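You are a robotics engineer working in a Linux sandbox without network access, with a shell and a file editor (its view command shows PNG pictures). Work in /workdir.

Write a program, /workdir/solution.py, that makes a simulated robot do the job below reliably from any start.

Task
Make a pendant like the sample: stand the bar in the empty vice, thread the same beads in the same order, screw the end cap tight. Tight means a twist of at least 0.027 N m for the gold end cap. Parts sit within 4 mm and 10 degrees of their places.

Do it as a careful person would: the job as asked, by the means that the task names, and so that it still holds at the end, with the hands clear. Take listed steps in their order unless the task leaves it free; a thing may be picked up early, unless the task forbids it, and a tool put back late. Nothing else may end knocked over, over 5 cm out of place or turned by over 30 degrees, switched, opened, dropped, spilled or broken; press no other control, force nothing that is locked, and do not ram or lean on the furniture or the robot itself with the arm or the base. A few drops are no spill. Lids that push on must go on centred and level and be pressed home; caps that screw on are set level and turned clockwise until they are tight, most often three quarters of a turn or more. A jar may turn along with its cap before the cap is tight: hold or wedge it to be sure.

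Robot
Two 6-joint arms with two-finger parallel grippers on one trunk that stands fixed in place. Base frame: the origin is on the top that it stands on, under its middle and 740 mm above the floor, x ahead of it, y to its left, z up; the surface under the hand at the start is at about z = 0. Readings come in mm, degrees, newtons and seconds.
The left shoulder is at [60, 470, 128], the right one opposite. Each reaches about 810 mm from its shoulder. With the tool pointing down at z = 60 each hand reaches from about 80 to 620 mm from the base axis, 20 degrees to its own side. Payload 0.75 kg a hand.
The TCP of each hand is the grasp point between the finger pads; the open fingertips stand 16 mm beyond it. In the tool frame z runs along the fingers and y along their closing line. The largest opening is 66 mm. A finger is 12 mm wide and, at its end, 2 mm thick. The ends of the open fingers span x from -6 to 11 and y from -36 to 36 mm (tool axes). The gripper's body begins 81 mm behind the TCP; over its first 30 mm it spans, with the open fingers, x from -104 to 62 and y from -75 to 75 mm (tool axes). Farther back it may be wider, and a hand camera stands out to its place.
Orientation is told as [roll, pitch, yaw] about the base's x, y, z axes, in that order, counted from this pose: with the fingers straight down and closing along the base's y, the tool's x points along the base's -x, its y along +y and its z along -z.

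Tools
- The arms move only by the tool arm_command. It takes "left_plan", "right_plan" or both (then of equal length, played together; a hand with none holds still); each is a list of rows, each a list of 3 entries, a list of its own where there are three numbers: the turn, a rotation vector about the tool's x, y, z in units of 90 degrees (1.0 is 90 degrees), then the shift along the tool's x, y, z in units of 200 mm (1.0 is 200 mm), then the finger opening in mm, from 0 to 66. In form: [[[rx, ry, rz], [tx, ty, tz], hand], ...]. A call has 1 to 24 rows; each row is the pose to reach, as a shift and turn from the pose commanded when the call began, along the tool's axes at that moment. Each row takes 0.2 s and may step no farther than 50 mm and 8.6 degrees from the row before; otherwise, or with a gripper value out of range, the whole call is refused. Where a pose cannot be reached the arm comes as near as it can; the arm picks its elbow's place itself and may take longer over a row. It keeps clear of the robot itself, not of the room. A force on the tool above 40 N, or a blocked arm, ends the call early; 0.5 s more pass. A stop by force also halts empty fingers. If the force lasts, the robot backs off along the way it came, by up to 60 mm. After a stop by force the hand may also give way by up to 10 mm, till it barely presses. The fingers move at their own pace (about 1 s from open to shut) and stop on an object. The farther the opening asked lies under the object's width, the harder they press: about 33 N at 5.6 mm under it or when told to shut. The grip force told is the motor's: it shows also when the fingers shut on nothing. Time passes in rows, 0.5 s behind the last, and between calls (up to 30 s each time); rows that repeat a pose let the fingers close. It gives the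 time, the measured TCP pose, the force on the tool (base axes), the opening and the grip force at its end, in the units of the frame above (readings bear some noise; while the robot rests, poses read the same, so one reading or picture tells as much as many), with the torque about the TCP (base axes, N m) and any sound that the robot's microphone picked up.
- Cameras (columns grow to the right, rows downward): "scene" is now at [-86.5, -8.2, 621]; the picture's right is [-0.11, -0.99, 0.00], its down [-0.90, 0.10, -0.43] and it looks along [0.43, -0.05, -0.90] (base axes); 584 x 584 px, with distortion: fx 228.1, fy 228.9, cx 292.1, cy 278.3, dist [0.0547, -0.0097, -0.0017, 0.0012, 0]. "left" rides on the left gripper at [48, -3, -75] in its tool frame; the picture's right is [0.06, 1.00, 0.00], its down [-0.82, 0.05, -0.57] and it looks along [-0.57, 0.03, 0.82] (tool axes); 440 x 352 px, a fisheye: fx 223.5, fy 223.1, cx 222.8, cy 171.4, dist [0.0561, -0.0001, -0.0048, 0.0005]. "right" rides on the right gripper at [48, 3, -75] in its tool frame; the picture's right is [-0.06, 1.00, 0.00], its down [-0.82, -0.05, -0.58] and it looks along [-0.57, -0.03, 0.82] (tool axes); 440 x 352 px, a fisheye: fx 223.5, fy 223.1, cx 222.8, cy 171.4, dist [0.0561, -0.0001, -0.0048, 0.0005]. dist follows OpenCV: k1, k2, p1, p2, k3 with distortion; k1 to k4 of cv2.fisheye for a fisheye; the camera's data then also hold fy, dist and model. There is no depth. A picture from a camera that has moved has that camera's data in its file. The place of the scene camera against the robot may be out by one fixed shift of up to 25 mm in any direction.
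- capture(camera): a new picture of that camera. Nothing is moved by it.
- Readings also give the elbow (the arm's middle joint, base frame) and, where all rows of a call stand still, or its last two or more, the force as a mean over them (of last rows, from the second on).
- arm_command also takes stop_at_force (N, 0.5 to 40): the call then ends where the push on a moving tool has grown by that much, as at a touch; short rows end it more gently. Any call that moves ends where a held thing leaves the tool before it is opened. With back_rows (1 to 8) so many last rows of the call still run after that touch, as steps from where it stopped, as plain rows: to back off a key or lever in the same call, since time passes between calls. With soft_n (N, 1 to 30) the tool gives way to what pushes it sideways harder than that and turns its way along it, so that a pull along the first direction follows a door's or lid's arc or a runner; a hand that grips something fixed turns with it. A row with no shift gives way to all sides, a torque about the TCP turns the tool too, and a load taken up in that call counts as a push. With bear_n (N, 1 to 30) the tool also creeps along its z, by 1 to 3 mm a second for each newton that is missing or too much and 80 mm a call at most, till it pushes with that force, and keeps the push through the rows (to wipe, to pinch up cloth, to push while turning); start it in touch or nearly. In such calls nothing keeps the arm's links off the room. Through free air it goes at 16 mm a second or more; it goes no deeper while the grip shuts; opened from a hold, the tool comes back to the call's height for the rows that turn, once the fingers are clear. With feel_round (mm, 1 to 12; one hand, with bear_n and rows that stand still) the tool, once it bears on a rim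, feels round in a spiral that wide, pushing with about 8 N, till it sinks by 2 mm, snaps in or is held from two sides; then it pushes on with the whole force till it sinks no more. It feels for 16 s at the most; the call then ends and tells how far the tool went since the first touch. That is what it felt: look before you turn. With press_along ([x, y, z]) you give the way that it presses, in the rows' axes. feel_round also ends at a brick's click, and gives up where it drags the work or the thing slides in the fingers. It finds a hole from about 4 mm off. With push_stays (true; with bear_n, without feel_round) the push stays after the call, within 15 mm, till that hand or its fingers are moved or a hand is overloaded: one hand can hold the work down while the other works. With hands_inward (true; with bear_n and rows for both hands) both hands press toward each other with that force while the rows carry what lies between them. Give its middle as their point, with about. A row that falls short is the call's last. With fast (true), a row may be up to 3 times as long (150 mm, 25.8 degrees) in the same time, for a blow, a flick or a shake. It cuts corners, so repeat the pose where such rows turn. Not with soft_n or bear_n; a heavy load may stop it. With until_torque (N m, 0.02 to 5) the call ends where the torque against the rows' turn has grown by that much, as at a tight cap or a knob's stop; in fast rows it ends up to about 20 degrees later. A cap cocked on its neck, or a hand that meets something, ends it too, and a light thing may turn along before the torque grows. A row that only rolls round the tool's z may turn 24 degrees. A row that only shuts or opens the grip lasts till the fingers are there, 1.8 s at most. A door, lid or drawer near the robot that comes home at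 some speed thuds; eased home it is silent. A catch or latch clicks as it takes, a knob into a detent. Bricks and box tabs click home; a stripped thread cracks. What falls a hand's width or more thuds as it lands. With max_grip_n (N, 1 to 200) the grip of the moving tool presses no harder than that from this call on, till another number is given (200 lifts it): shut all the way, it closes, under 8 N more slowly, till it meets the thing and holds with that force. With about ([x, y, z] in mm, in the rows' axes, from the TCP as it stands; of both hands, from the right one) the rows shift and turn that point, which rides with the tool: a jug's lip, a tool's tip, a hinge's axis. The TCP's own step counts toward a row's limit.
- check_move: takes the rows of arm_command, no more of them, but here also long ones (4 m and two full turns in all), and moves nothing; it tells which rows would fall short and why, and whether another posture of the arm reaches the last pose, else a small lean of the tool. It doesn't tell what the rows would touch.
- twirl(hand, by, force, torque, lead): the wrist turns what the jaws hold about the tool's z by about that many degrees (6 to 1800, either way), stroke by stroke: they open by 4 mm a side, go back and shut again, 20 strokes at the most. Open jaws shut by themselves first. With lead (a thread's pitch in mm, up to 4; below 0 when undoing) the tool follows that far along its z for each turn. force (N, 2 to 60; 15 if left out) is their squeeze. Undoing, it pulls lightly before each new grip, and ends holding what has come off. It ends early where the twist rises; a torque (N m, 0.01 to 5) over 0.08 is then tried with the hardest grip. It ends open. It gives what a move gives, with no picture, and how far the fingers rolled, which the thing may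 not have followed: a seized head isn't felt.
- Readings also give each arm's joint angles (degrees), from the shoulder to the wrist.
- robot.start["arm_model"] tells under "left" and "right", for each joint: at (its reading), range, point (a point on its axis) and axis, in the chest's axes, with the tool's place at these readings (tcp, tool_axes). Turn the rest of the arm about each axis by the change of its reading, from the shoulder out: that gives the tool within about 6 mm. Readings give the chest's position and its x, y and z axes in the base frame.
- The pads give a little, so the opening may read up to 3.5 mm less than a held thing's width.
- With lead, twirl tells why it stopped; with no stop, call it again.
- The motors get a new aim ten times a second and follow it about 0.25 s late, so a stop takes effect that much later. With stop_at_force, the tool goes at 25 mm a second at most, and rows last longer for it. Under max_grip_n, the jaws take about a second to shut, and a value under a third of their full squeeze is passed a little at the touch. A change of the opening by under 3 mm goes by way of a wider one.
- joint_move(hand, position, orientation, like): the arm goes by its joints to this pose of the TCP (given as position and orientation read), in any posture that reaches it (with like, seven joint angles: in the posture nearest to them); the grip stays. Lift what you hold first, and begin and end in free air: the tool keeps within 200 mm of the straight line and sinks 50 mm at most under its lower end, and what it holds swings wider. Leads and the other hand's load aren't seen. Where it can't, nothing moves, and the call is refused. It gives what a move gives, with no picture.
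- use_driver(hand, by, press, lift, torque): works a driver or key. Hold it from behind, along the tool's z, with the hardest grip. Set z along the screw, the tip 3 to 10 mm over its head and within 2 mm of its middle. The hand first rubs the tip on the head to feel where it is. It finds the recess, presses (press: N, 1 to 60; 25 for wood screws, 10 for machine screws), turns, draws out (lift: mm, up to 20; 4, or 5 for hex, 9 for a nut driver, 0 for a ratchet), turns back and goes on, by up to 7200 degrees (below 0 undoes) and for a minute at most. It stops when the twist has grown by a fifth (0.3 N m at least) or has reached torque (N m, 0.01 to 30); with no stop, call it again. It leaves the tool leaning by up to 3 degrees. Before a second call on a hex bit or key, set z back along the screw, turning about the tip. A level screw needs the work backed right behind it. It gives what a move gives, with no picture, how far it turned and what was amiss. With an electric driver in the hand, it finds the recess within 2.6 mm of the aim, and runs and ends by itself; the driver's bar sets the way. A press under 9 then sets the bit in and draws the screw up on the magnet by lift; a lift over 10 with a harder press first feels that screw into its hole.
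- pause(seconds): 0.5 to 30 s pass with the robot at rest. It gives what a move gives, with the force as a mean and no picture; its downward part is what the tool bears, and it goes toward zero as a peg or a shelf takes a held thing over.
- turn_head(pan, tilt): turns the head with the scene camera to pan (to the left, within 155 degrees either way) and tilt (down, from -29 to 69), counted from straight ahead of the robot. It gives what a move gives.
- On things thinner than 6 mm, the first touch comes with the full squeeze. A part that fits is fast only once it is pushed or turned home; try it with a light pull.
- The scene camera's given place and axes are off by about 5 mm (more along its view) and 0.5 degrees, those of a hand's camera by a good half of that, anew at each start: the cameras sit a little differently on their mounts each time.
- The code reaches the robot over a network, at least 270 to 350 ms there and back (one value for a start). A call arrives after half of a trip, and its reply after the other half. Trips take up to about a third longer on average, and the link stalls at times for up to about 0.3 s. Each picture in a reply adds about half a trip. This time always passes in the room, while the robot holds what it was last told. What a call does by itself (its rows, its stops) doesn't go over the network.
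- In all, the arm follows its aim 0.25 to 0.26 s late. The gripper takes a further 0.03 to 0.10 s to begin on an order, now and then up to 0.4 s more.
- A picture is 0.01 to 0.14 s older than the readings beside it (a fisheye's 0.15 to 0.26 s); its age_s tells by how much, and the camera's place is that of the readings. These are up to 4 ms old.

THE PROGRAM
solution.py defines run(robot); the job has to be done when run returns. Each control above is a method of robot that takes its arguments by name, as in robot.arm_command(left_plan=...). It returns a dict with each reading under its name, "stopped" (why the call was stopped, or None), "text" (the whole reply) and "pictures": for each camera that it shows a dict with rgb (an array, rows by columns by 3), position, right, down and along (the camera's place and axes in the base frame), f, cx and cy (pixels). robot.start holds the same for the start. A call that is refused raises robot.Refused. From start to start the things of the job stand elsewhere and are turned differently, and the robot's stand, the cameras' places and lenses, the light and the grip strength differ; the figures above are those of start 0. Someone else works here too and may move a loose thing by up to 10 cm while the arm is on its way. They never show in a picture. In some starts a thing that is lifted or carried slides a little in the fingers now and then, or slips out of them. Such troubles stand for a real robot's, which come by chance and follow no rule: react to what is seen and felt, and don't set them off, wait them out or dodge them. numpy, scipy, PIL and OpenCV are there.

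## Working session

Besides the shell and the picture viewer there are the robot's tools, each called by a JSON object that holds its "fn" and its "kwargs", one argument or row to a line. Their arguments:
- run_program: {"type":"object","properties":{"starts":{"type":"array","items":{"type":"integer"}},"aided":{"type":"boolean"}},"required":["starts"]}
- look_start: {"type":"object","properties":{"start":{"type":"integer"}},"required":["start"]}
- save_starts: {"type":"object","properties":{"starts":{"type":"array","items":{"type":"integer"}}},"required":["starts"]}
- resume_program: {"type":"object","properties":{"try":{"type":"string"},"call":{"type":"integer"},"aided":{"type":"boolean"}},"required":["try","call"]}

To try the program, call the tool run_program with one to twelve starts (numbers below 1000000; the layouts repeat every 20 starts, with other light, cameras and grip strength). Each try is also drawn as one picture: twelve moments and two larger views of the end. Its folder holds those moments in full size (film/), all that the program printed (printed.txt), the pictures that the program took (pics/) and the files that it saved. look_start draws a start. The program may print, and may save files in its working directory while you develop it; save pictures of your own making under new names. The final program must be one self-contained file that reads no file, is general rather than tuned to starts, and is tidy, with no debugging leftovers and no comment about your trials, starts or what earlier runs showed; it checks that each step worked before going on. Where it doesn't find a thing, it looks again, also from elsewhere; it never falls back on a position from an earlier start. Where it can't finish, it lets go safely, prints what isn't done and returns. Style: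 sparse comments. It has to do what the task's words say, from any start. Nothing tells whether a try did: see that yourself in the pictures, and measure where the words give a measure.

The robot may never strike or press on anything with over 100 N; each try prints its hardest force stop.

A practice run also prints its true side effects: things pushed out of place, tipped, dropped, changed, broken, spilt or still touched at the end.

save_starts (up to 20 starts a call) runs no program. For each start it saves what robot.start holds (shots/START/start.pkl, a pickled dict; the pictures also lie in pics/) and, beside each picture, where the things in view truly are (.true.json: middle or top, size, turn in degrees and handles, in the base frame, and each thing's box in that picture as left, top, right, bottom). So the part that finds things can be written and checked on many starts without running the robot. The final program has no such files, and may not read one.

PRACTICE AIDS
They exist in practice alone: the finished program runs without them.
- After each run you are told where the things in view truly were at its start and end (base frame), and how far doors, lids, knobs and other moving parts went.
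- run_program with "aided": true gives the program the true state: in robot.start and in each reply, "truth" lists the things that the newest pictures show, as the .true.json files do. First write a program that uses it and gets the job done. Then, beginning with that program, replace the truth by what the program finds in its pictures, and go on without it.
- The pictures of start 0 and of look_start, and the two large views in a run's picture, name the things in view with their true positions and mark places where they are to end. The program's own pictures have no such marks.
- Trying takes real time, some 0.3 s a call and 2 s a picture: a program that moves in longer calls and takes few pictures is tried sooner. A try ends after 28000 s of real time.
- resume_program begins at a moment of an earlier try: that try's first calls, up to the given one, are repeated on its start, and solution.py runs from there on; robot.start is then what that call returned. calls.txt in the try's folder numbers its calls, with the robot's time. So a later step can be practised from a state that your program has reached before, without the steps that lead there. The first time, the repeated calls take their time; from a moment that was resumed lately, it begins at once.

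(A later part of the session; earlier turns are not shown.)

```bash
cd /workdir; cat src/c_see.py src/d_survey.py
```

```text
# ---------------------------------------------------------------- seeing

BOARD_SIZE = np.array([380.0, 160.0])
BOARD_Z = 12.0
BOARD_RIM = 2.8
AREA = np.array([[-60.0, -480.0], [600.0, 480.0]])
# Radius and height of each kind of small part.
DRUM, SPACER, CAP = (7.0, 11.0), (5.5, 8.0), (6.0, 13.0)
# Hue and least saturation of each colour; what is paler is silver.
HUES = {"orange": (19, 0.33), "gold": (42, 0.32), "green": (117, 0.15), "teal": (182, 0.17), "blue": (232, 0.2),
        "purple": (265, 0.17), "pink": (335, 0.1)}
# Hue and saturation on a bead's side, where light from the table falls.
SIDE_HUES = {"orange": (21, 0.78), "gold": (40, 0.78), "green": (102, 0.4), "teal": (164, 0.42), "blue": (242, 0.35),
             "purple": (297, 0.33), "pink": (357, 0.27), "silver": (45, 0.05)}
FINGER_SOLIDS = [[(8.6, 0, 16), (8.6, 2, 16), (-1.1, 0, 16), (-1.1, 2, 16), (18.4, 27, -35), (18.4, 5, -35),
                  (-20, 27, -35), (-20, 5, -35)],
                 [(18.4, 27, -35), (18.4, 5, -35), (-20, 27, -35), (-20, 5, -35), (32, 28, -58), (32, 5, -58),
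                  (-31, 28, -62), (-31, 6, -62)]]


def shape_of(kind):
    return {"silver": SPACER, "gold": CAP}.get(kind, DRUM)


def to_lab(rgb):
    return cv2.cvtColor(np.ascontiguousarray(rgb, np.float32) / 255, cv2.COLOR_RGB2LAB)


def free_pixels(view):
    """The part of a picture that neither the fingers nor the lens's rim cover."""
    if not hasattr(view, "free"):
        h, w = view.rgb.shape[:2]
        view.free = np.ones((h, w), np.uint8)
        if view.fisheye:
            p, R = view.tool
            t = np.linspace(0, 1, 7)[:, None, None, None]
            for side in (-1, 1):
                for solid in FINGER_SOLIDS:
                    corners = (np.array(solid, float) + [0, view.width / 2, 0]) * [1, side, 1]
                    dense = (corners[:, None] * t + corners[None] * (1 - t)).reshape(-1, 3)
                    hull = cv2.convexHull(view.project(p + dense @ R.T).round().astype(np.int32))
                    cv2.fillConvexPoly(view.free, hull, 0)
            v, u = np.indices((h, w))
            view.free[(np.hypot(u - view.middle[0], v - view.middle[1]) > 245) | (v > h - 40)] = 0
        view.free = view.free.astype(np.float32)
    return view.free


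class Plan:
    """A picture redrawn from straight above, on a level plane."""

    def __init__(self, view, z, low=AREA[0], high=AREA[1], cell=1.0):
        self.low, self.cell, self.z = np.array(low, float), cell, z
        x, y = np.meshgrid(np.arange(low[0], high[0], cell), np.arange(low[1], high[1], cell), indexing="ij")
        self.points = np.stack([x, y, np.full_like(x, z)], -1).astype(np.float32)
        uv = view.project(self.points).astype(np.float32)
        self.rgb = cv2.remap(view.rgb, uv, None, cv2.INTER_LINEAR, borderMode=cv2.BORDER_REPLICATE)
        ray = unit(self.points - view.pos.astype(np.float32))
        self.slant = np.degrees(np.arccos(np.clip(-ray[..., 2], -1, 1)))
        self.valid = (cv2.remap(free_pixels(view), uv, None, cv2.INTER_LINEAR) > 0.99) & (ray @ view.R[:, 2] > 0.2)

    def place(self, row, col):
        return np.r_[self.low + self.cell * np.array([row, col]), self.z]


def peaks(score, least, spacing):
    top = ndimage.maximum_filter(score, spacing)
    rows, cols = np.nonzero((score == top) & (score > least))
    order = np.argsort(-score[rows, cols])
    return list(zip(rows[order], cols[order]))


def colour_name(rgb):
    hue, saturation, _ = cv2.cvtColor(np.float32(rgb / (np.max(rgb) + 1e-6))[None, None], cv2.COLOR_RGB2HSV)[0, 0]
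    name = min(HUES, key=lambda n: abs(wrap(HUES[n][0] - hue)))
    return name if saturation > HUES[name][1] else "silver"


def side_colours(rgb):
    """For each of some colours, the number of the nearest entry in SIDE_HUES."""
    hue, saturation, _ = cv2.cvtColor(np.float32(rgb / 255)[None], cv2.COLOR_RGB2HSV)[0].T
    known = np.array([s * np.exp(1j * np.radians(h)) for h, s in SIDE_HUES.values()])
    return np.abs((saturation * np.exp(1j * np.radians(hue)))[:, None] - known).argmin(1)


def small_things(view, around=None, span=150.0):
    """Bead-sized spots that differ from all that lies around them: (pixel, colour, contrast)."""
    middle = view.pos[:2] if around is None else np.asarray(around)[:2]
    span = 1.2 * view.pos[2] if around is None else span
    low, high = np.maximum(middle - span, AREA[0]), np.minimum(middle + span, AREA[1])
    if (high - low).min() < 40:
        return []
    plan = Plan(view, BOARD_Z, low, high)
    lab = to_lab(plan.rgb)
    light = lab[..., 0]
    detail = np.sqrt(cv2.GaussianBlur((light - cv2.GaussianBlur(light, (0, 0), 2.5)) ** 2, (0, 0), 2.5))
    feature = np.dstack([cv2.GaussianBlur(lab, (0, 0), 2.5) * np.float32([0.7, 1, 1]), 4 * detail])
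    h, w = light.shape
    padded = cv2.copyMakeBorder(feature, 20, 20, 20, 20, cv2.BORDER_REPLICATE)
    score = np.full((h, w), np.inf, np.float32)
    for angle in np.radians(np.arange(0, 360, 15)):
        i, j = 20 + int(round(15 * np.cos(angle))), 20 + int(round(15 * np.sin(angle)))
        score = np.minimum(score, ((padded[i:i + h, j:j + w] - feature) ** 2).sum(2))
    clear = cv2.erode(plan.valid.astype(np.uint8), np.ones((19, 19), np.uint8)) > 0
    score = cv2.GaussianBlur(np.sqrt(score), (0, 0), 2) * (clear & (plan.slant < 52))
    found = []
    for row, col in peaks(score, 6.0, 17):
        if not clear[max(row - 1, 0):row + 2, max(col - 1, 0):col + 2].all():
            continue
        patch = plan.rgb[max(row - 4, 0):row + 5, max(col - 4, 0):col + 5].reshape(-1, 3)
        found.append((view.project(plan.place(row, col)), np.median(patch, axis=0), float(score[row, col])))
    return found


def part_outline(view, foot, kind, axis=UP):
    """Silhouette of a bead or cap standing on `foot`: pixels and outward normals."""
    radius, height = shape_of(kind)
    rings = {"silver": [(0, 1), (1, 1)], "gold": [(0, 0.97), (0.6, 1), (0.8, 0.87), (0.93, 0.55), (1, 0.1)]}.get(
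        kind, [(0, 0.84), (0.2, 0.95), (0.5, 1), (0.8, 0.95), (1, 0.84)])
    a = unit(np.cross(axis, [0.6, 0.7, 0.4]))
    t = np.radians(np.arange(0, 360, 10))[:, None]
    circle = a * np.cos(t) + np.cross(axis, a) * np.sin(t)
    uv = view.project(np.concatenate([foot + axis * h * height + circle * r * radius for h, r in rings]))
    t = np.radians(np.arange(0, 360, 9))
    normal = np.c_[np.cos(t), np.sin(t)]
    support = uv @ normal.T
    weight = np.exp((support - support.max(0)) * 12)
    return (weight.T @ uv) / weight.sum(0)[:, None], normal


def centre_part(view, guess, kind):
    """Pixel of a standing part's middle, from its silhouette, and how well the silhouette fits."""
    height = shape_of(kind)[1]
    uv, normal = part_outline(view, guess - UP * height / 2, kind)
    middle = view.project(guess)
    image = cv2.GaussianBlur(to_lab(view.rgb), (0, 0), 0.6) * np.float32([0.6, 1, 1])
    reach = 2.0 + 2.0 * view.px_per_mm(guess)

    def outline(x):
        moved = middle + (uv - middle) * (1 + x[2] / 100) + x[:2]
        return moved, normal, view.inside(moved, 2) & (sample(free_pixels(view), moved + 2 * normal) > 0.5)

    x, share = fit_outline(image, outline, [0, 0, 0], (reach, 0.6 * reach, 2.0), np.array([8, 8, 1.5]), faint=1.5)
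    return middle + x[:2], share * outline(x)[2].mean()


def slopes(view, uv):
    """Products of the picture's gradients (xx, xy, yy) at some pixels; zero on the fingers."""
    if not hasattr(view, "slopes"):
        lab = cv2.GaussianBlur(to_lab(view.rgb), (0, 0), 0.5)
        gx, gy = cv2.Scharr(lab, -1, 1, 0) / 64, cv2.Scharr(lab, -1, 0, 1) / 64
        hidden = cv2.erode(free_pixels(view), np.ones((3, 3)), borderValue=0)[..., None]
        view.slopes = np.dstack([(gx * gx).sum(2), (gx * gy).sum(2), (gy * gy).sum(2)]) * hidden
    return np.moveaxis(sample(view.slopes, uv), -1, 0)


def edge_score(view, uv, normal):
    """How clearly the picture has an edge across each normal, whatever its sign."""
    xx, xy, yy = slopes(view, uv)
    across = np.maximum(xx * normal[..., 0] ** 2 + 2 * xy * normal[..., 0] * normal[..., 1] + yy * normal[..., 1] ** 2, 0)
    return np.log((1 + across) / (1 + 2 * np.maximum(xx + yy - across, 0) + 0.02 * across))


def rim_score(view, uv, outward):
    """How much busier the picture is on an outline than just outside it; this suits glittering metal."""
    on, outside = (np.sqrt(slopes(view, at)[::2].sum(0)) for at in (uv, uv + 2.2 * outward))
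    return np.log((1 + on) / (1 + outside))


def grid(reach, step, heights=(0.0,)):
    x, y = (np.arange(-round(r / s), round(r / s) + 1) * s for r, s in np.broadcast(reach * np.ones(2), step))
    return np.stack(np.meshgrid(x, y, heights, indexing="ij"), -1).reshape(-1, 3)


def climb(score, start, reach, step, heights=(0.0,)):
    """The point near `start` at which score(points) is highest, and that score."""
    for points in (grid(reach, step, heights), grid(step, step / 4)):
        scores = score(start + points)
        start = start + points[scores.argmax()]
    return start, float(scores.max())


def top_colour(views, part):
    """The name of the colour that most of a part's visible face has."""
    radius, height = shape_of(part.kind)
    colours = []
    for view in views:
        uv, _ = part_outline(view, part.middle - part.axis * height / 2, part.kind, part.axis)
        uv = uv.mean(0) + (uv - uv.mean(0)) * np.array([0.3, 0.5, 0.7])[:, None, None]
        seen = sample(free_pixels(view), uv) > 0.9
        colours += list(sample(view.rgb.astype(np.float32), uv)[seen] / view.arm.white)
    return colour_name(np.median(colours, axis=0)) if colours else None


def part_score(view, kind, middles, axis=UP):
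    """How well the silhouette of a part fits at each of some places close together."""
    middle = middles.mean(0)
    uv, normal = part_outline(view, middle - axis * shape_of(kind)[1] / 2, kind, axis)
    scale = norm(middle - view.pos) / norm(middles - view.pos)
    moved = view.project(middles)[:, None] + (uv - view.project(middle)) * scale[:, None, None]
    return edge_score(view, moved, normal).mean(1)


# ---------------------------------------------------------------- survey

# For the right hand: place, yaw and lean. The left hand takes their mirror images.
SURVEY = [((360, -80, 210), 150, -20), ((300, -110, 185), 75, 0), ((240, -130, 210), 120, -20),
          ((200, -120, 210), 0, -20), ((240, -160, 210), -60, -20), ((120, -290, 210), 0, -20),
          ((210, -250, 185), 60, 0)]
PARK = ((260, -400, 270), 20, 0)
OFFSET_SPREAD = np.array([1.0, 1.5, 1.5, 2.5, 2.5, 2.5])
FLEX_SPREAD = np.array([0.01, 0.7, 0.7, 0.7, 0.7, 0.01])


def mirrored(arm, place, yaw, lean):
    sign = -1 if arm.side == "left" else 1
    return np.array(place, float) * [1, sign, 1], tool_axes(sign * yaw, lean)


def calibrate(arms, landmarks, noise, board=None):
    """Fit the joints' errors so that all views agree on the landmarks and on the board's edges.

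    A landmark is (point, spread of its height, [(view, pixel), ...]). Returns the fitted points.
    """
    rims = board.sights if board else []
    views = list({id(seen[0]): seen[0] for seen in rims + sum((seen for _, _, seen in landmarks), [])}.values())
    sights = [[(k, uv) for k, (_, _, seen) in enumerate(landmarks) for v, uv in seen if v is view] for view in views]
    sights = [(view, [k for k, _ in s], np.array([uv for _, uv in s])) for view, s in zip(views, sights) if s]
    start = np.array([point for point, _, _ in landmarks], float)
    spread = np.array([s for _, s, _ in landmarks])
    n = 15 * len(arms)
    placed = np.r_[board.middle[:2], board.yaw] if board else np.zeros(3)

    def apply(x):
        for arm, y in zip(arms, x[:n].reshape(-1, 15)):
            arm.offsets, arm.flex = y[:6] * OFFSET_SPREAD, y[6:12] * FLEX_SPREAD
            arm.cam_R = arm.told_mount[1] @ from_rotvec(0.3 * y[12:])
        for view in views:
            view.arm.place_view(view)
        if board:
            board.middle, board.yaw = at_height(placed + x[n:n + 3], BOARD_Z), placed[2] + x[n + 2]
        return start + x[n + 4:].reshape(-1, 3)

    def misfit(x):
        points = apply(x)
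        pixels = np.concatenate([view.project(points[k]) - uv for view, k, uv in sights]) / noise
        pixels /= (1 + (pixels ** 2).sum(1, keepdims=True) / 6) ** 0.45
        edges = np.concatenate([[]] + [((view.project(board.place(local)) - uv) * normal).sum(1) + x[n + 3]
                                       for view, local, uv, normal in rims]) / (2 * noise)
        edges /= (1 + edges ** 2 / 2) ** 0.45
        return np.r_[pixels.ravel(), edges, x[:n], x[n + 6::3] / spread, x[n:] / 100]

    x = np.concatenate([np.r_[a.offsets / OFFSET_SPREAD, a.flex / FLEX_SPREAD,
                              to_rotvec(a.told_mount[1].T @ a.cam_R) / 0.3] for a in arms] + [np.zeros(4 + start.size)])
    return apply(least_squares(misfit, x, max_nfev=15, ftol=1e-3).x)


def coloured_landmarks(views):
    """For each colour, the spots of all views that lie near one another."""
    landmarks = []
    for kind in HUES:
        spots = [(view, view.hit(uv, BOARD_Z), score) for view in views for uv, rgb, score in view.spots
                 if colour_name(rgb / view.arm.white) == kind and score > 13]
        groups = []
        for _, seed, _ in spots:
            near = {}
            for view, point, _ in sorted(spots, key=lambda s: -norm(s[1] - seed)):
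                if norm(point - seed) < 45:
                    near[id(view)] = view, point
            groups.append(list(near.values()))
        best = max(groups, key=len, default=[])
        if len(best) >= 3:
            landmarks.append((np.median([p for _, p in best], axis=0), 6.0, [(v, v.project(p)) for v, p in best]))
    return landmarks


def mosaic(views, z=BOARD_Z, cell=2.0):
    """Median over the views, from above, of log brightness, yellowness and redness against the table's."""
    layers = []
    for view in views:
        plan = Plan(view, z, cell=cell)
        r, g, b = np.moveaxis(np.log(plan.rgb.astype(np.float32) + 8), -1, 0)
        layer = np.dstack([(r + g + b) / 3, r - b, r - g])
        valid = plan.valid & (plan.slant < 55)
        wood = valid & (layer[..., 1] >= np.percentile(layer[valid, 1], 50))
        layer -= np.median(layer[wood], axis=0)
        layer[~valid] = np.inf
        layers.append(layer)
    layers = np.sort(layers, axis=0)
    count = np.isfinite(layers).sum(0)
    picks = [np.take_along_axis(layers, np.maximum(k, 0)[None], 0)[0] for k in ((count - 1) // 2, count // 2)]
    plan.seen = count[..., 0]
    return np.where(count > 0, (picks[0] + picks[1]) / 2, 0).astype(np.float32), plan


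def shape_kernel(plan, yaw, inside, outside, reach):
    """Mean over inside(x, y) less the mean over outside(x, y), for a shape turned by yaw."""
    t = np.arange(-int(reach / plan.cell), int(reach / plan.cell) + 1) * plan.cell
    x, y = np.moveaxis(np.stack(np.meshgrid(t, t, indexing="ij"), -1) @ rot_z(yaw)[:2, :2], -1, 0)
    a, b = inside(x, y), outside(x, y)
    return (a / a.sum() - b / b.sum()).astype(np.float32)


def best_match(image, plan, inside, outside, reach, yaws=(0,), allowed=1.0):
    best = (-np.inf,)
    for yaw in yaws:
        score = cv2.filter2D(image, -1, shape_kernel(plan, yaw, inside, outside, reach)) * allowed
        row, col = np.unravel_index(score.argmax(), score.shape)
        if score[row, col] > best[0]:
            best = float(score[row, col]), plan.place(row, col), float(yaw)
    return best


def box(length, width, least=-np.inf, most=0.0):
    return lambda x, y: (lambda d: (d > least) & (d <= most))(np.maximum(abs(x) - length / 2, abs(y) - width / 2))


def ring(inner, outer):
    return lambda x, y: (np.hypot(x, y) >= inner) & (np.hypot(x, y) <= outer)


def clear_of_robot(points, margin=0.0):
    x, y = points[..., 0], points[..., 1]
    return (np.hypot(x, y) > 55 + margin) & (np.hypot(x - 60, abs(y) - 470) > 85 + margin) & (np.hypot(x, y) < 600)


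def find_board(picture, plan):
    pale = np.clip(-picture[..., 1], 0, 0.5) * (picture[..., 0] > -0.5) * clear_of_robot(plan.points)
    shapes = box(*BOARD_SIZE, -24), box(*BOARD_SIZE, 0, 16), 235
    yaw = best_match(pale, plan, *shapes, np.arange(0, 180, 5))[2]
    return best_match(pale, plan, *shapes, yaw + np.arange(-3, 3.1, 0.5))


def find_sample(picture, plan):
    """The dark red foot of the sample's vice."""
    red = np.clip(picture[..., 2], 0, 0.3) * (picture[..., 0] < -0.3)
    return best_match(red, plan, ring(20, 29), ring(34, 42), 44, allowed=clear_of_robot(plan.points, 25))[1]


def find_vice(picture, plan, sample_place):
    """The dark grey foot of the other vice."""
    dark = np.clip(-picture[..., 0] - 0.35, 0, 0.6)
    allowed = clear_of_robot(plan.points, 25) & (norm((plan.points - sample_place)[..., :2]) > 45)
    return best_match(dark, plan, ring(21, 29), ring(33, 39), 40, allowed=allowed)[1]


def find_holder(picture, plan, board, avoid):
    allowed = (board.beyond(plan.points) < -18) & np.all([norm(plan.points - p) > 40 for p in avoid], axis=0)
    wooden = np.clip(picture[..., 1] + 0.35, 0, 0.5)
    return best_match(wooden, plan, box(32, 20), box(32, 20, 5, 11), 32, np.arange(0, 180, 15), allowed)


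class Board:
    def __init__(self, middle, yaw):
        self.middle, self.yaw, self.sights = middle, yaw, []

    def place(self, local):
        return self.middle + local @ rot_z(self.yaw).T

    def beyond(self, points):
        """How far points lie outside the board's edge; negative on the board."""
        return (np.abs((points - self.middle) @ rot_z(self.yaw))[..., :2] - BOARD_SIZE / 2).max(-1)

    def outward(self, point):
        """The way off the board that is shortest from the point."""
        local = ((point - self.middle) @ rot_z(self.yaw))[:2]
        over = np.abs(local) - BOARD_SIZE / 2
        return unit(rot_z(self.yaw)[:, :2] @ (np.sign(local) * np.maximum(over, 1e-3 * (over == over.max()))))

    def level(self, point):
        return BOARD_Z * float(self.beyond(point) < 0)

    def sight(self, views, reach):
        corners = np.array([[1, 1, 0], [-1, 1, 0], [-1, -1, 0], [1, -1, 0]]) * np.r_[BOARD_SIZE / 2 - BOARD_RIM, 0]
        local, tangents = along_edges(list(zip(corners, np.roll(corners, -1, axis=0))), 9)
        self.sights = []
        for view in views:
            uv, normal = outline_of(view, self.place(local), tangents @ rot_z(self.yaw).T)
            blue = cv2.GaussianBlur(view.rgb[..., 2].astype(np.float32), (0, 0), 0.6)
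            offset, strength = find_edges(-to_lab(view.rgb)[..., 2] + 0.1 * blue, uv, normal, reach, sign=1)
            use = (strength > 3) & view.inside(uv, 6) & (norm(self.place(local) - view.pos) < 1.8 * view.pos[2])
            use &= np.all([sample(free_pixels(view), uv + k * normal) > 0.9 for k in (-6, 6)], axis=0)
            if use.any():
                self.sights.append((view, local[use], (uv + normal * offset[:, None])[use], normal[use]))

    def white(self, views):
        """The colour cast of a camera, from the board's top."""
        x, y = np.meshgrid(np.linspace(-170, 170, 18), np.linspace(-65, 65, 8))
        points = self.place(np.c_[x.ravel(), y.ravel(), np.zeros(x.size)])
        colours = []
        for view in views:
            uv = view.project(points)
            seen = view.inside(uv, 4) & (sample(free_pixels(view), uv) > 0.9)
            colours += list(sample(view.rgb.astype(np.float32), uv)[seen])
        colours = np.array([c for c in colours if 60 < c.min() and c.max() < 250] + [np.ones(3)])
        return np.median(colours / colours.mean(1, keepdims=True), axis=0)


class Part:
    """A bead or the cap. Its axis is UP while it stands."""

    def __init__(self, kind, middle, strength=0.0, seen=()):
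        self.kind, self.middle, self.strength, self.seen = kind, middle, strength, seen
        self.axis = UP


class Site:
    """All that is known of the table."""

    def __init__(self, arms):
        self.arms = arms
        self.views = []
        self.bar_in_vice = False

    def look_round(self, poses):
        for arm, other in (self.arms, self.arms[::-1]):
            other.move(*mirrored(other, *PARK), step=40)
            for pose in poses:
                arm.move(*mirrored(arm, *pose), step=40, hold=2)
                self.views.append(arm.look())

    def survey(self):
        for arm in self.arms:
            arm.find_own_fingers([view for view in self.views if view.arm is arm][::2])
        for view in self.views:
            view.spots = small_things(view.arm.place_view(view))
        landmarks = coloured_landmarks(self.views)
        if len(landmarks) < 3:
            raise Trouble("too few beads are in sight")
        for noise in (6.0, 1.0):
            points = calibrate(self.arms, landmarks, noise)
            landmarks = [(at_height(p, BOARD_Z), spread, seen) for p, (_, spread, seen) in zip(points, landmarks)]
        self.board = Board(*find_board(*mosaic(self.views))[1:])
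        for arm in self.arms:
            arm.white = self.board.white([view for view in self.views if view.arm is arm])
        for reach in (5.0, 2.5):
            self.find_things()
            self.board.sight(self.views, reach)
            landmarks = []
            for part in self.parts:
                fits = [(view, *centre_part(view, view.hit(uv, part.middle[2]), part.kind)) for view, uv in part.seen]
                seen = [(view, uv) for view, uv, share in fits if share > 0.6]
                if part.strength > 70 and len(seen) > 1:
                    landmarks.append((part.middle, 0.5, seen))
            calibrate(self.arms, landmarks, 0.4, self.board)
        self.find_things()
        self.parts = [part for part in self.parts if part.strength > 40]
        self.vice = place_vice(self.views, self.board, self.vice[:3])[0]
        self.holder = fit_edges(nearest_views(self.views, self.holder[:3], 5), holder_edges, self.holder,
                                np.array([5, 5, 0.1, 15]), (6, 3, 1.5), blueness)[0]
        cap = at_height(self.sample, BOARD_Z + VICE_TOP - SEAT + BAR)
        views = nearest_views(self.views, cap, 5)
        cap = climb(lambda middles: np.mean([part_score(view, "gold", middles) for view in views], 0), cap, 10, 0.7)[0]
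        self.sample = at_height(cap, BOARD_Z + VICE_TOP)

    def find_things(self):
        picture, plan = mosaic(self.views)
        self.sample = find_sample(picture, plan)
        vice = find_vice(picture, plan, self.sample)
        _, holder, yaw = find_holder(picture, plan, self.board, [vice, self.sample])
        self.vice, self.holder = np.r_[vice, 0, 0, 0], np.r_[holder[:2], HOLDER_TOP, yaw]
        self.parts = self.gather_spots(self.views)

    def may_hold_part(self, point):
        local = np.abs((point - self.holder[:3]) @ rot_z(self.holder[3]))
        return (norm(point[:2] - self.vice[:2]) > 33 and norm((point - self.sample)[:2]) > 35
                and (local[0] > 22 or local[1] > 16) and clear_of_robot(point, 3))

    def gather_spots(self, views, least=2):
        """Small parts on which the views agree, the surest first."""
        spots = []
        for view in views:
            for uv, rgb, score in view.spots:
                for level in (0.0, BOARD_Z):
                    point = view.hit(uv, level + 5.5)
                    if self.board.beyond(point) * (1 if level else -1) < 4 and self.may_hold_part(point):
                        spots.append((point, view, uv, rgb / view.arm.white / (rgb.mean() + 1), score))
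        parts = []
        while spots:
            points = np.array([s[0] for s in spots])
            apart = norm(points[:, None, :2] - points[:, :2]) + abs(points[:, None, 2] - points[:, 2])
            votes = np.maximum(1 - (apart / 6) ** 4, 0) @ np.clip([s[4] - 5 for s in spots], 0, 20) * 1.25
            group = [s for s, d in zip(spots, apart[votes.argmax()]) if d < 5]
            if len(group) < least:
                break
            weights = [view.px_per_mm(point) ** 4 for point, view, *_ in group]
            kind = colour_name(np.average([s[3] for s in group], axis=0, weights=weights))
            middle = np.median([s[0] for s in group], axis=0)
            middle[2] += shape_of(kind)[1] / 2 - 5.5
            parts.append(Part(kind, middle, float(votes.max()), [(s[1], s[2]) for s in group]))
            spots = [s for s in spots if norm((s[0] - middle)[:2]) > 11 and not any(s[2] is g[2] for g in group)]
        return parts
```

```bash
cd /workdir; cat src/e_vice.py src/f_plan.py
```

```text
# ---------------------------------------------------------------- the vice and the bar

VICE_RADIUS, VICE_FOOT, VICE_TOP = 30.0, 6.0, 24.0
VICE_BLOCK, SLOT = np.array([36.0, 28.0]), np.array([17.0, 4.0])
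HOLDER, HOLDER_TOP = np.array([36.3, 24.3]), 26.0
# The bar from its foot up: half the tab's width, the depth in a slot, the collar's top, the rod's tip.
TAB, SEAT, COLLAR, BAR = 8.0, 12.0, 18.0, 85.0
ROD_RADIUS, CHAMFER, EYE = 1.5, 0.7, 4.0


def brightness(view):
    return (view.rgb.astype(np.float32).mean(2) / 255) ** 1.5


def blueness(view):
    return (view.rgb[..., 2].astype(np.float32) / 255) ** 1.5


def fit_edges(views, model, x0, spread, reaches, image=brightness):
    """Fit parameters so that the edges of model(x, view) lie on steps in brightness.

    The model gives points, tangents, the sign of each step (0: either) and a weight (0: hidden).
    Reaches are in mm. Returns the parameters and the share of the points that met an edge.
    """
    x0 = np.array(x0, float)
    x, share = x0.copy(), 0.0
    pictures = [cv2.GaussianBlur(image(view), (0, 0), 0.5) for view in views]
    for reach in reaches:
        sights, visible = [], 0
        for view, picture in zip(views, pictures):
            points, tangents, signs, weight = model(x, view)
            uv, normal = outline_of(view, points, tangents)
            pixels = max(1.5, reach * view.px_per_mm(points[0]))
            weight = weight * view.inside(uv, 3) * np.all(
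                [sample(free_pixels(view), uv + k * normal) > 0.9 for k in (-2, 2)], axis=0)
            offset, strength = find_edges(picture, uv, normal, pixels, signs)
            use = (weight > 0) & (strength > 0.03)
            visible += (weight > 0).sum()
            sights.append((view, use, (uv + normal * offset[:, None])[use], normal[use], weight[use]))
        weights = np.concatenate([s[-1] for s in sights])
        if len(weights) < len(x) + 6:
            return x, 0.0

        def gaps(y):
            return np.concatenate([((view.project(model(y, view)[0][use]) - target) * normal).sum(1)
                                   for view, use, target, normal, _ in sights])

        def misfit(y):
            d = gaps(y) / max(0.3, reach / 6)
            return np.r_[weights * d / (1 + d * d / 2) ** 0.45, 2 * (y - x0) / spread]

        x = least_squares(misfit, x, x_scale=np.minimum(spread, 1.0), max_nfev=10, ftol=1e-3).x
        share = (np.abs(gaps(x)) < 0.7).sum() / visible
    return x, share


def rectangle(size, z, counts):
    """Points and anticlockwise tangents on a level rectangle."""
    corners = np.array([[1, 1, 0], [-1, 1, 0], [-1, -1, 0], [1, -1, 0]]) * np.r_[size / 2, 0] + UP * z
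    sides = [along_edges([(corners[k], corners[(k + 1) % 4])], counts[k % 2]) for k in range(4)]
    return [np.concatenate(part) for part in zip(*sides)]


def vice_axes(x):
    return from_rotvec([x[4], x[5], 0]) @ rot_z(x[3])


def vice_edges(x, view):
    """x: the slot's middle on the block's top, its heading, and the vice's tilt about x and y."""
    R = vice_axes(x)
    eye = R.T @ (view.pos - x[:3]) + UP * VICE_TOP
    t = np.radians(np.arange(0, 360, 9))
    out = np.c_[np.cos(t), np.sin(t), 0 * t]
    far = out @ eye < VICE_RADIUS
    rim = out * VICE_RADIUS + UP * VICE_FOOT * far[:, None]
    past = rim + (eye - rim) * ((np.linspace(VICE_FOOT, VICE_TOP, 5)[:, None] - rim[:, 2]) / (eye - rim)[:, 2])[..., None]
    hidden = (np.abs(past[..., :2]) < VICE_BLOCK / 2 + 1.5).all(-1).any(0)
    top, slot = rectangle(VICE_BLOCK, VICE_TOP, (8, 7)), rectangle(SLOT, VICE_TOP, (7, 2))
    points, tangents = np.r_[rim, top[0], slot[0]], np.r_[np.cross(UP, out), top[1], slot[1]]
    signs = np.r_[np.full(len(rim), -1), np.zeros(len(top[0])), np.full(len(slot[0]), -1)]
    weight = np.r_[0.6 * ~hidden, np.ones(len(top[0]) + len(slot[0]))]
    return x[:3] + (points - UP * VICE_TOP) @ R.T, tangents @ R.T, signs, weight


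def holder_edges(x, view):
    """x: the middle of the holder's top and its heading."""
    R = rot_z(x[3])
    eye = R.T @ (view.pos - x[:3])
    points, tangents = rectangle(HOLDER, 0.0, (9, 6))
    near = (np.cross(tangents, UP) * (eye - points)).sum(1) > 0
    points = points - UP * near[:, None] * (HOLDER_TOP - BOARD_Z)
    return x[:3] + points @ R.T, tangents @ R.T, np.full(len(points), -1), np.ones(len(points))


def nearest_views(views, point, count):
    """The views that show the point largest and unhidden."""
    def size(view):
        uv = view.project(point + 20 * np.array([[1, 0, 0], [-1, 0, 0], [0, 1, 0], [0, -1, 0]]))
        return view.px_per_mm(point) * (view.inside(uv, 4) * sample(free_pixels(view), uv)).mean() ** 2
    return sorted(views, key=size, reverse=True)[:count]


def place_vice(views, board, middle):
    """Fit a vice near `middle`: flat on the board, flat on the table, or propped on the board's edge."""
    views = nearest_views(views, middle, 4)
    out = board.outward(middle)
    guesses = [(board.level(middle), 0.0)]
    if -6 < board.beyond(middle) < VICE_RADIUS + 4:
        slope = np.degrees(np.arctan2(BOARD_Z, VICE_RADIUS + max(board.beyond(middle), 0)))
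        guesses.append((VICE_RADIUS * np.sin(np.radians(slope)), slope))
    fits = []
    for level, slope in guesses:
        tilt = slope * np.cross(UP, out)
        top = at_height(middle, level) + from_rotvec(tilt) @ UP * VICE_TOP
        spread = np.array([4, 4, 1, 20, 0.05, 0.05]) + (slope > 0) * np.array([0, 0, 1, 0, 3, 3])
        fits += [fit_edges(views, vice_edges, np.r_[top, yaw, tilt[:2]], spread, (7, 4, 2)) for yaw in range(0, 180, 30)]
    return max(fits, key=lambda fit: fit[1])


def rod_score(view, foot, tips, free):
    """How well the outline of the rod's free, chamfered end fits, for each place of its tip."""
    axis, sight = unit(tips - foot)[:, None], unit(tips - view.pos)[:, None]
    side = unit(np.cross(axis, sight))
    turn = np.radians(np.arange(10, 171, 20))[:, None]
    normal = np.cos(turn) * side + np.sin(turn) * np.cross(sight, side)
    rise = (normal * axis).sum(-1, keepdims=True)
    out = unit(normal - rise * axis)
    end = np.where(rise < 0.707, ROD_RADIUS * out - CHAMFER * axis, (ROD_RADIUS - CHAMFER) * out)
    down = np.linspace(1.2, min(free, 24), 10)[:, None] * axis
    points = tips[:, None] + np.concatenate([ROD_RADIUS * side - down, -ROD_RADIUS * side - down, end], axis=1)
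    tangents = np.concatenate([down, -down, np.cross(sight, normal)], axis=1)
    uv, outward = outline_of(view, points, tangents)
    return (rim_score(view, uv, outward) + 0.2 * edge_score(view, uv, outward)).mean(1)


def end_score(view, feet, ups):
    """How clearly the rod is there up to its tip and not beyond it."""
    there, beyond = (rod_score(view, feet, feet + ups * length, 6) for length in (BAR, BAR + 7))
    return there - beyond


def tab_score(view, feet, axes):
    """How well the face of the tab, a D with a hole, fits for each place of the bar's foot with its axes."""
    corners = np.array([[-TAB, 0, TAB], [-TAB, 0, 0], [0, 0, 0], [TAB, 0, 0], [TAB, 0, TAB]])
    points, tangents = along_edges([(corners[k], corners[k + 1]) for k in (0, 1, 2, 3)], 6)
    for radius, turns in ((TAB, np.r_[10:50:12, 134:180:12]), (EYE, np.arange(0, 360, 30))):
        out = np.array([rot_y(-turn)[:, 0] for turn in turns])
        points, tangents = np.r_[points, UP * TAB + radius * out], np.r_[tangents, np.cross(out, [0, 1, 0])]
    turned = axes.swapaxes(1, 2)
    return edge_score(view, *outline_of(view, feet[:, None] + (points + [0, ROD_RADIUS, 0]) @ turned, tangents @ turned)).mean(1)


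def share_followed(views, patch, shift):
    """What share of the hand's shift between two pictures the surface at `patch` has followed."""
    shares = np.linspace(-0.3, 1.5, 19)
    colours = []
    for view, sign in zip(views, (-0.5, 0.5)):
        uv = view.project(patch + sign * shares[:, None, None] * shift)
        seen = sample(free_pixels(view), uv) > 0.9
        colours.append(np.where(seen[..., None], sample(to_lab(view.rgb), uv), np.nan))
    return shares[np.nanmean(norm(colours[0] - colours[1]), axis=1).argmin()]


def stack_colours(views, foot, axis=UP):
    """For each mm up a pendant from its collar, the share of the views that see each colour there."""
    heights = np.arange(0.5, BAR - COLLAR + 12)
    votes = np.zeros((len(heights), len(SIDE_HUES)))
    for view in views:
        towards = view.pos - (foot + 35 * axis)
        front = unit(towards - axis * (towards @ axis))
        weight = (view.px_per_mm(foot + 35 * axis) * (unit(towards) @ front)) ** 4
        for turn in (-20, 0, 20):
            uv = view.project(foot + heights[:, None] * axis + 6.3 * from_rotvec(turn * axis) @ front)
            seen = view.inside(uv, 2) & (sample(free_pixels(view), uv) > 0.9)
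            votes[np.arange(len(uv)), side_colours(sample(view.rgb.astype(np.float32), uv) / view.arm.white)] += weight * seen
    return dict(zip(SIDE_HUES, votes.T / (votes.sum(1) + 1e-9)))


def read_order(colours):
    """The beads, from the collar up, that best explain the colours below the cap."""
    best = {0: (0.0, [])}
    for top in range(1, int(BAR - COLLAR) - 2):
        options = []
        for kind in colours:
            low = top - int(shape_of(kind)[1])
            if kind != "gold" and low in best:
                options.append((best[low][0] + colours[kind][low:top].sum(), best[low][1] + [kind]))
        if options:
            best[top] = max(options)
    return max((score + colours["gold"][top:top + int(CAP[1])].sum(), order) for top, (score, order) in best.items())


# ---------------------------------------------------------------- room for the hand

SAFE_Z = 140.0
HAND_BOXES = np.array([[[-32, -77, -200], [32, 77, -79]], [[28, -22, -130], [68, 22, -62]],
                       [[-106, -27, -200], [-30, 27, -79]]], float)
TIP_CORNERS = np.array([[-1.1, 0, TIP_Z], [8.6, 0, TIP_Z]])
YAWS = np.arange(-180, 180, 15)


def pose_with(local, point, R):
    """The tool's pose that brings its point `local` to `point`."""
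    return np.asarray(point, float) - R @ local, R


def raised(pose, height):
    return pose[0] + UP * height, pose[1]


def hand_gap(pose, opening, points):
    """Roughly how far the nearest of the points is from the hand, or the hand's body from the table."""
    p, R = pose
    local = (points - p) @ R
    x, back, out = local[:, 0], TIP_Z - local[:, 2], np.abs(local[:, 1]) - opening / 2
    gaps = [np.max([-back, 0.98 * (x - 8.6 - 0.21 * back), 0.92 * (-1.1 - 0.42 * back - x), -out - opening / 2,
                    0.9 * (out - 2 - 0.49 * back), out - 30, back - 100, np.abs(x) - 32], axis=0).min()]
    for low, high in HAND_BOXES:
        gaps.append(np.maximum(low - local, local - high).max(1).min())
        gaps.append(p[2] + np.minimum(low * R[2], high * R[2]).sum() - BOARD_Z)
    return min(gaps)


def column(point, radius, low, high):
    t = np.linspace(0, 2 * np.pi, int(6 + 1.2 * radius), endpoint=False)
    rim = np.c_[np.cos(t), np.sin(t), 0 * t] * radius
    return np.concatenate([at_height(point, z) + rim for z in np.arange(high, low - 0.1, -10.0)])


TRUNK = np.r_[column(0 * UP, 55, 0, 70), column(0 * UP, 38, 80, 400),
              column((60, 470), 85, 0, 130), column((60, -470), 85, 0, 130)]


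def obstacles(site, *left_out):
    """Points on all that stands about; left_out may name "vice", "bar", "holder" and parts."""
    things = [TRUNK, column(site.sample, 40, 20, 40), column(site.sample, 9, 46, 116)]
    if "holder" not in left_out:
        things.append(site.holder[:3] + rectangle(HOLDER + 2, 0.0, (9, 6))[0] @ rot_z(site.holder[3]).T)
    if "vice" not in left_out:
        top = site.vice[2] + 6 * (norm(site.vice[4:]) > 3)
        things += [column(site.vice, VICE_RADIUS, top - 18, top - 18), column(site.vice, 23, top, top)]
    if "bar" not in left_out:
        slot = site.vice if site.bar_in_vice else site.holder
        things.append(column(slot, 9 if site.bar_in_vice else 4, slot[2], slot[2] + BAR - 5))
    for part in site.parts:
        if part not in left_out:
            things.append(column(part.middle, 7, part.middle[2] + 5, part.middle[2] + 6))
    return np.concatenate(things)


def awkwardness(arm, poses, opening, points, room=10.0):
    """A cost for working in these poses: infinite out of reach, high where the hand comes near things."""
    if not all(arm.can_reach(*pose) for pose in poses):
        return np.inf
    gap = min(hand_gap(pose, opening, points) for pose in poses)
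    joints = np.array([arm.inverse(*pose) for pose in poses])
    return (max(0.0, room - gap) ** 2 + 200 * max(0.0, 1 - gap) + np.abs(joints[:, 5]).max() ** 2 / 2000
            + max(0.0, 35 - joints[:, 2].min()) / 2)


def cheapest(options, what):
    """The choice of the (cost, choice) pair that costs least."""
    cost, choice = min(options, key=lambda option: option[0], default=(np.inf, None))
    if cost > 2000:
        raise Trouble("there is no way to " + what)
    return choice


def route(arm, pose, opening, points, hanging):
    """True poses from where the hand is to `pose`: straight if that is short and clear, else over everything."""
    start = arm.pose
    ends = [p + R @ TIPS for p, R in (start, pose)]
    direct = arm.line(*pose, 8)
    if norm((ends[1] - ends[0])[:2]) < 60 and not hanging:
        gaps = [hand_gap(step, opening, points) for step in [start] + direct]
        if min(gaps) > min(6.0, gaps[0] - 1, gaps[-1] - 1):
            return direct
    above = [raised(end, max(0.0, SAFE_Z + hanging - tips[2])) for end, tips in zip((start, pose), ends)]
    across = arm.line(*above[1], 25, start=above[0])
    gaps = [hand_gap(step, opening, TRUNK) for step in [above[0]] + across]
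    if min(gaps) < min(15.0, gaps[0] - 2, gaps[-1] - 2):
        out = [(p + unit(at_height(p, 0)) * max(0.0, 200 - norm(p[:2])), R) for p, R in above]
        across = arm.line(*out[0], 25, start=above[0]) + arm.line(*out[1], 25, start=out[0]) + arm.line(
            *above[1], 25, start=out[1])
    return arm.line(*above[0], 14) + across + arm.line(*pose, 12, start=above[1])
```

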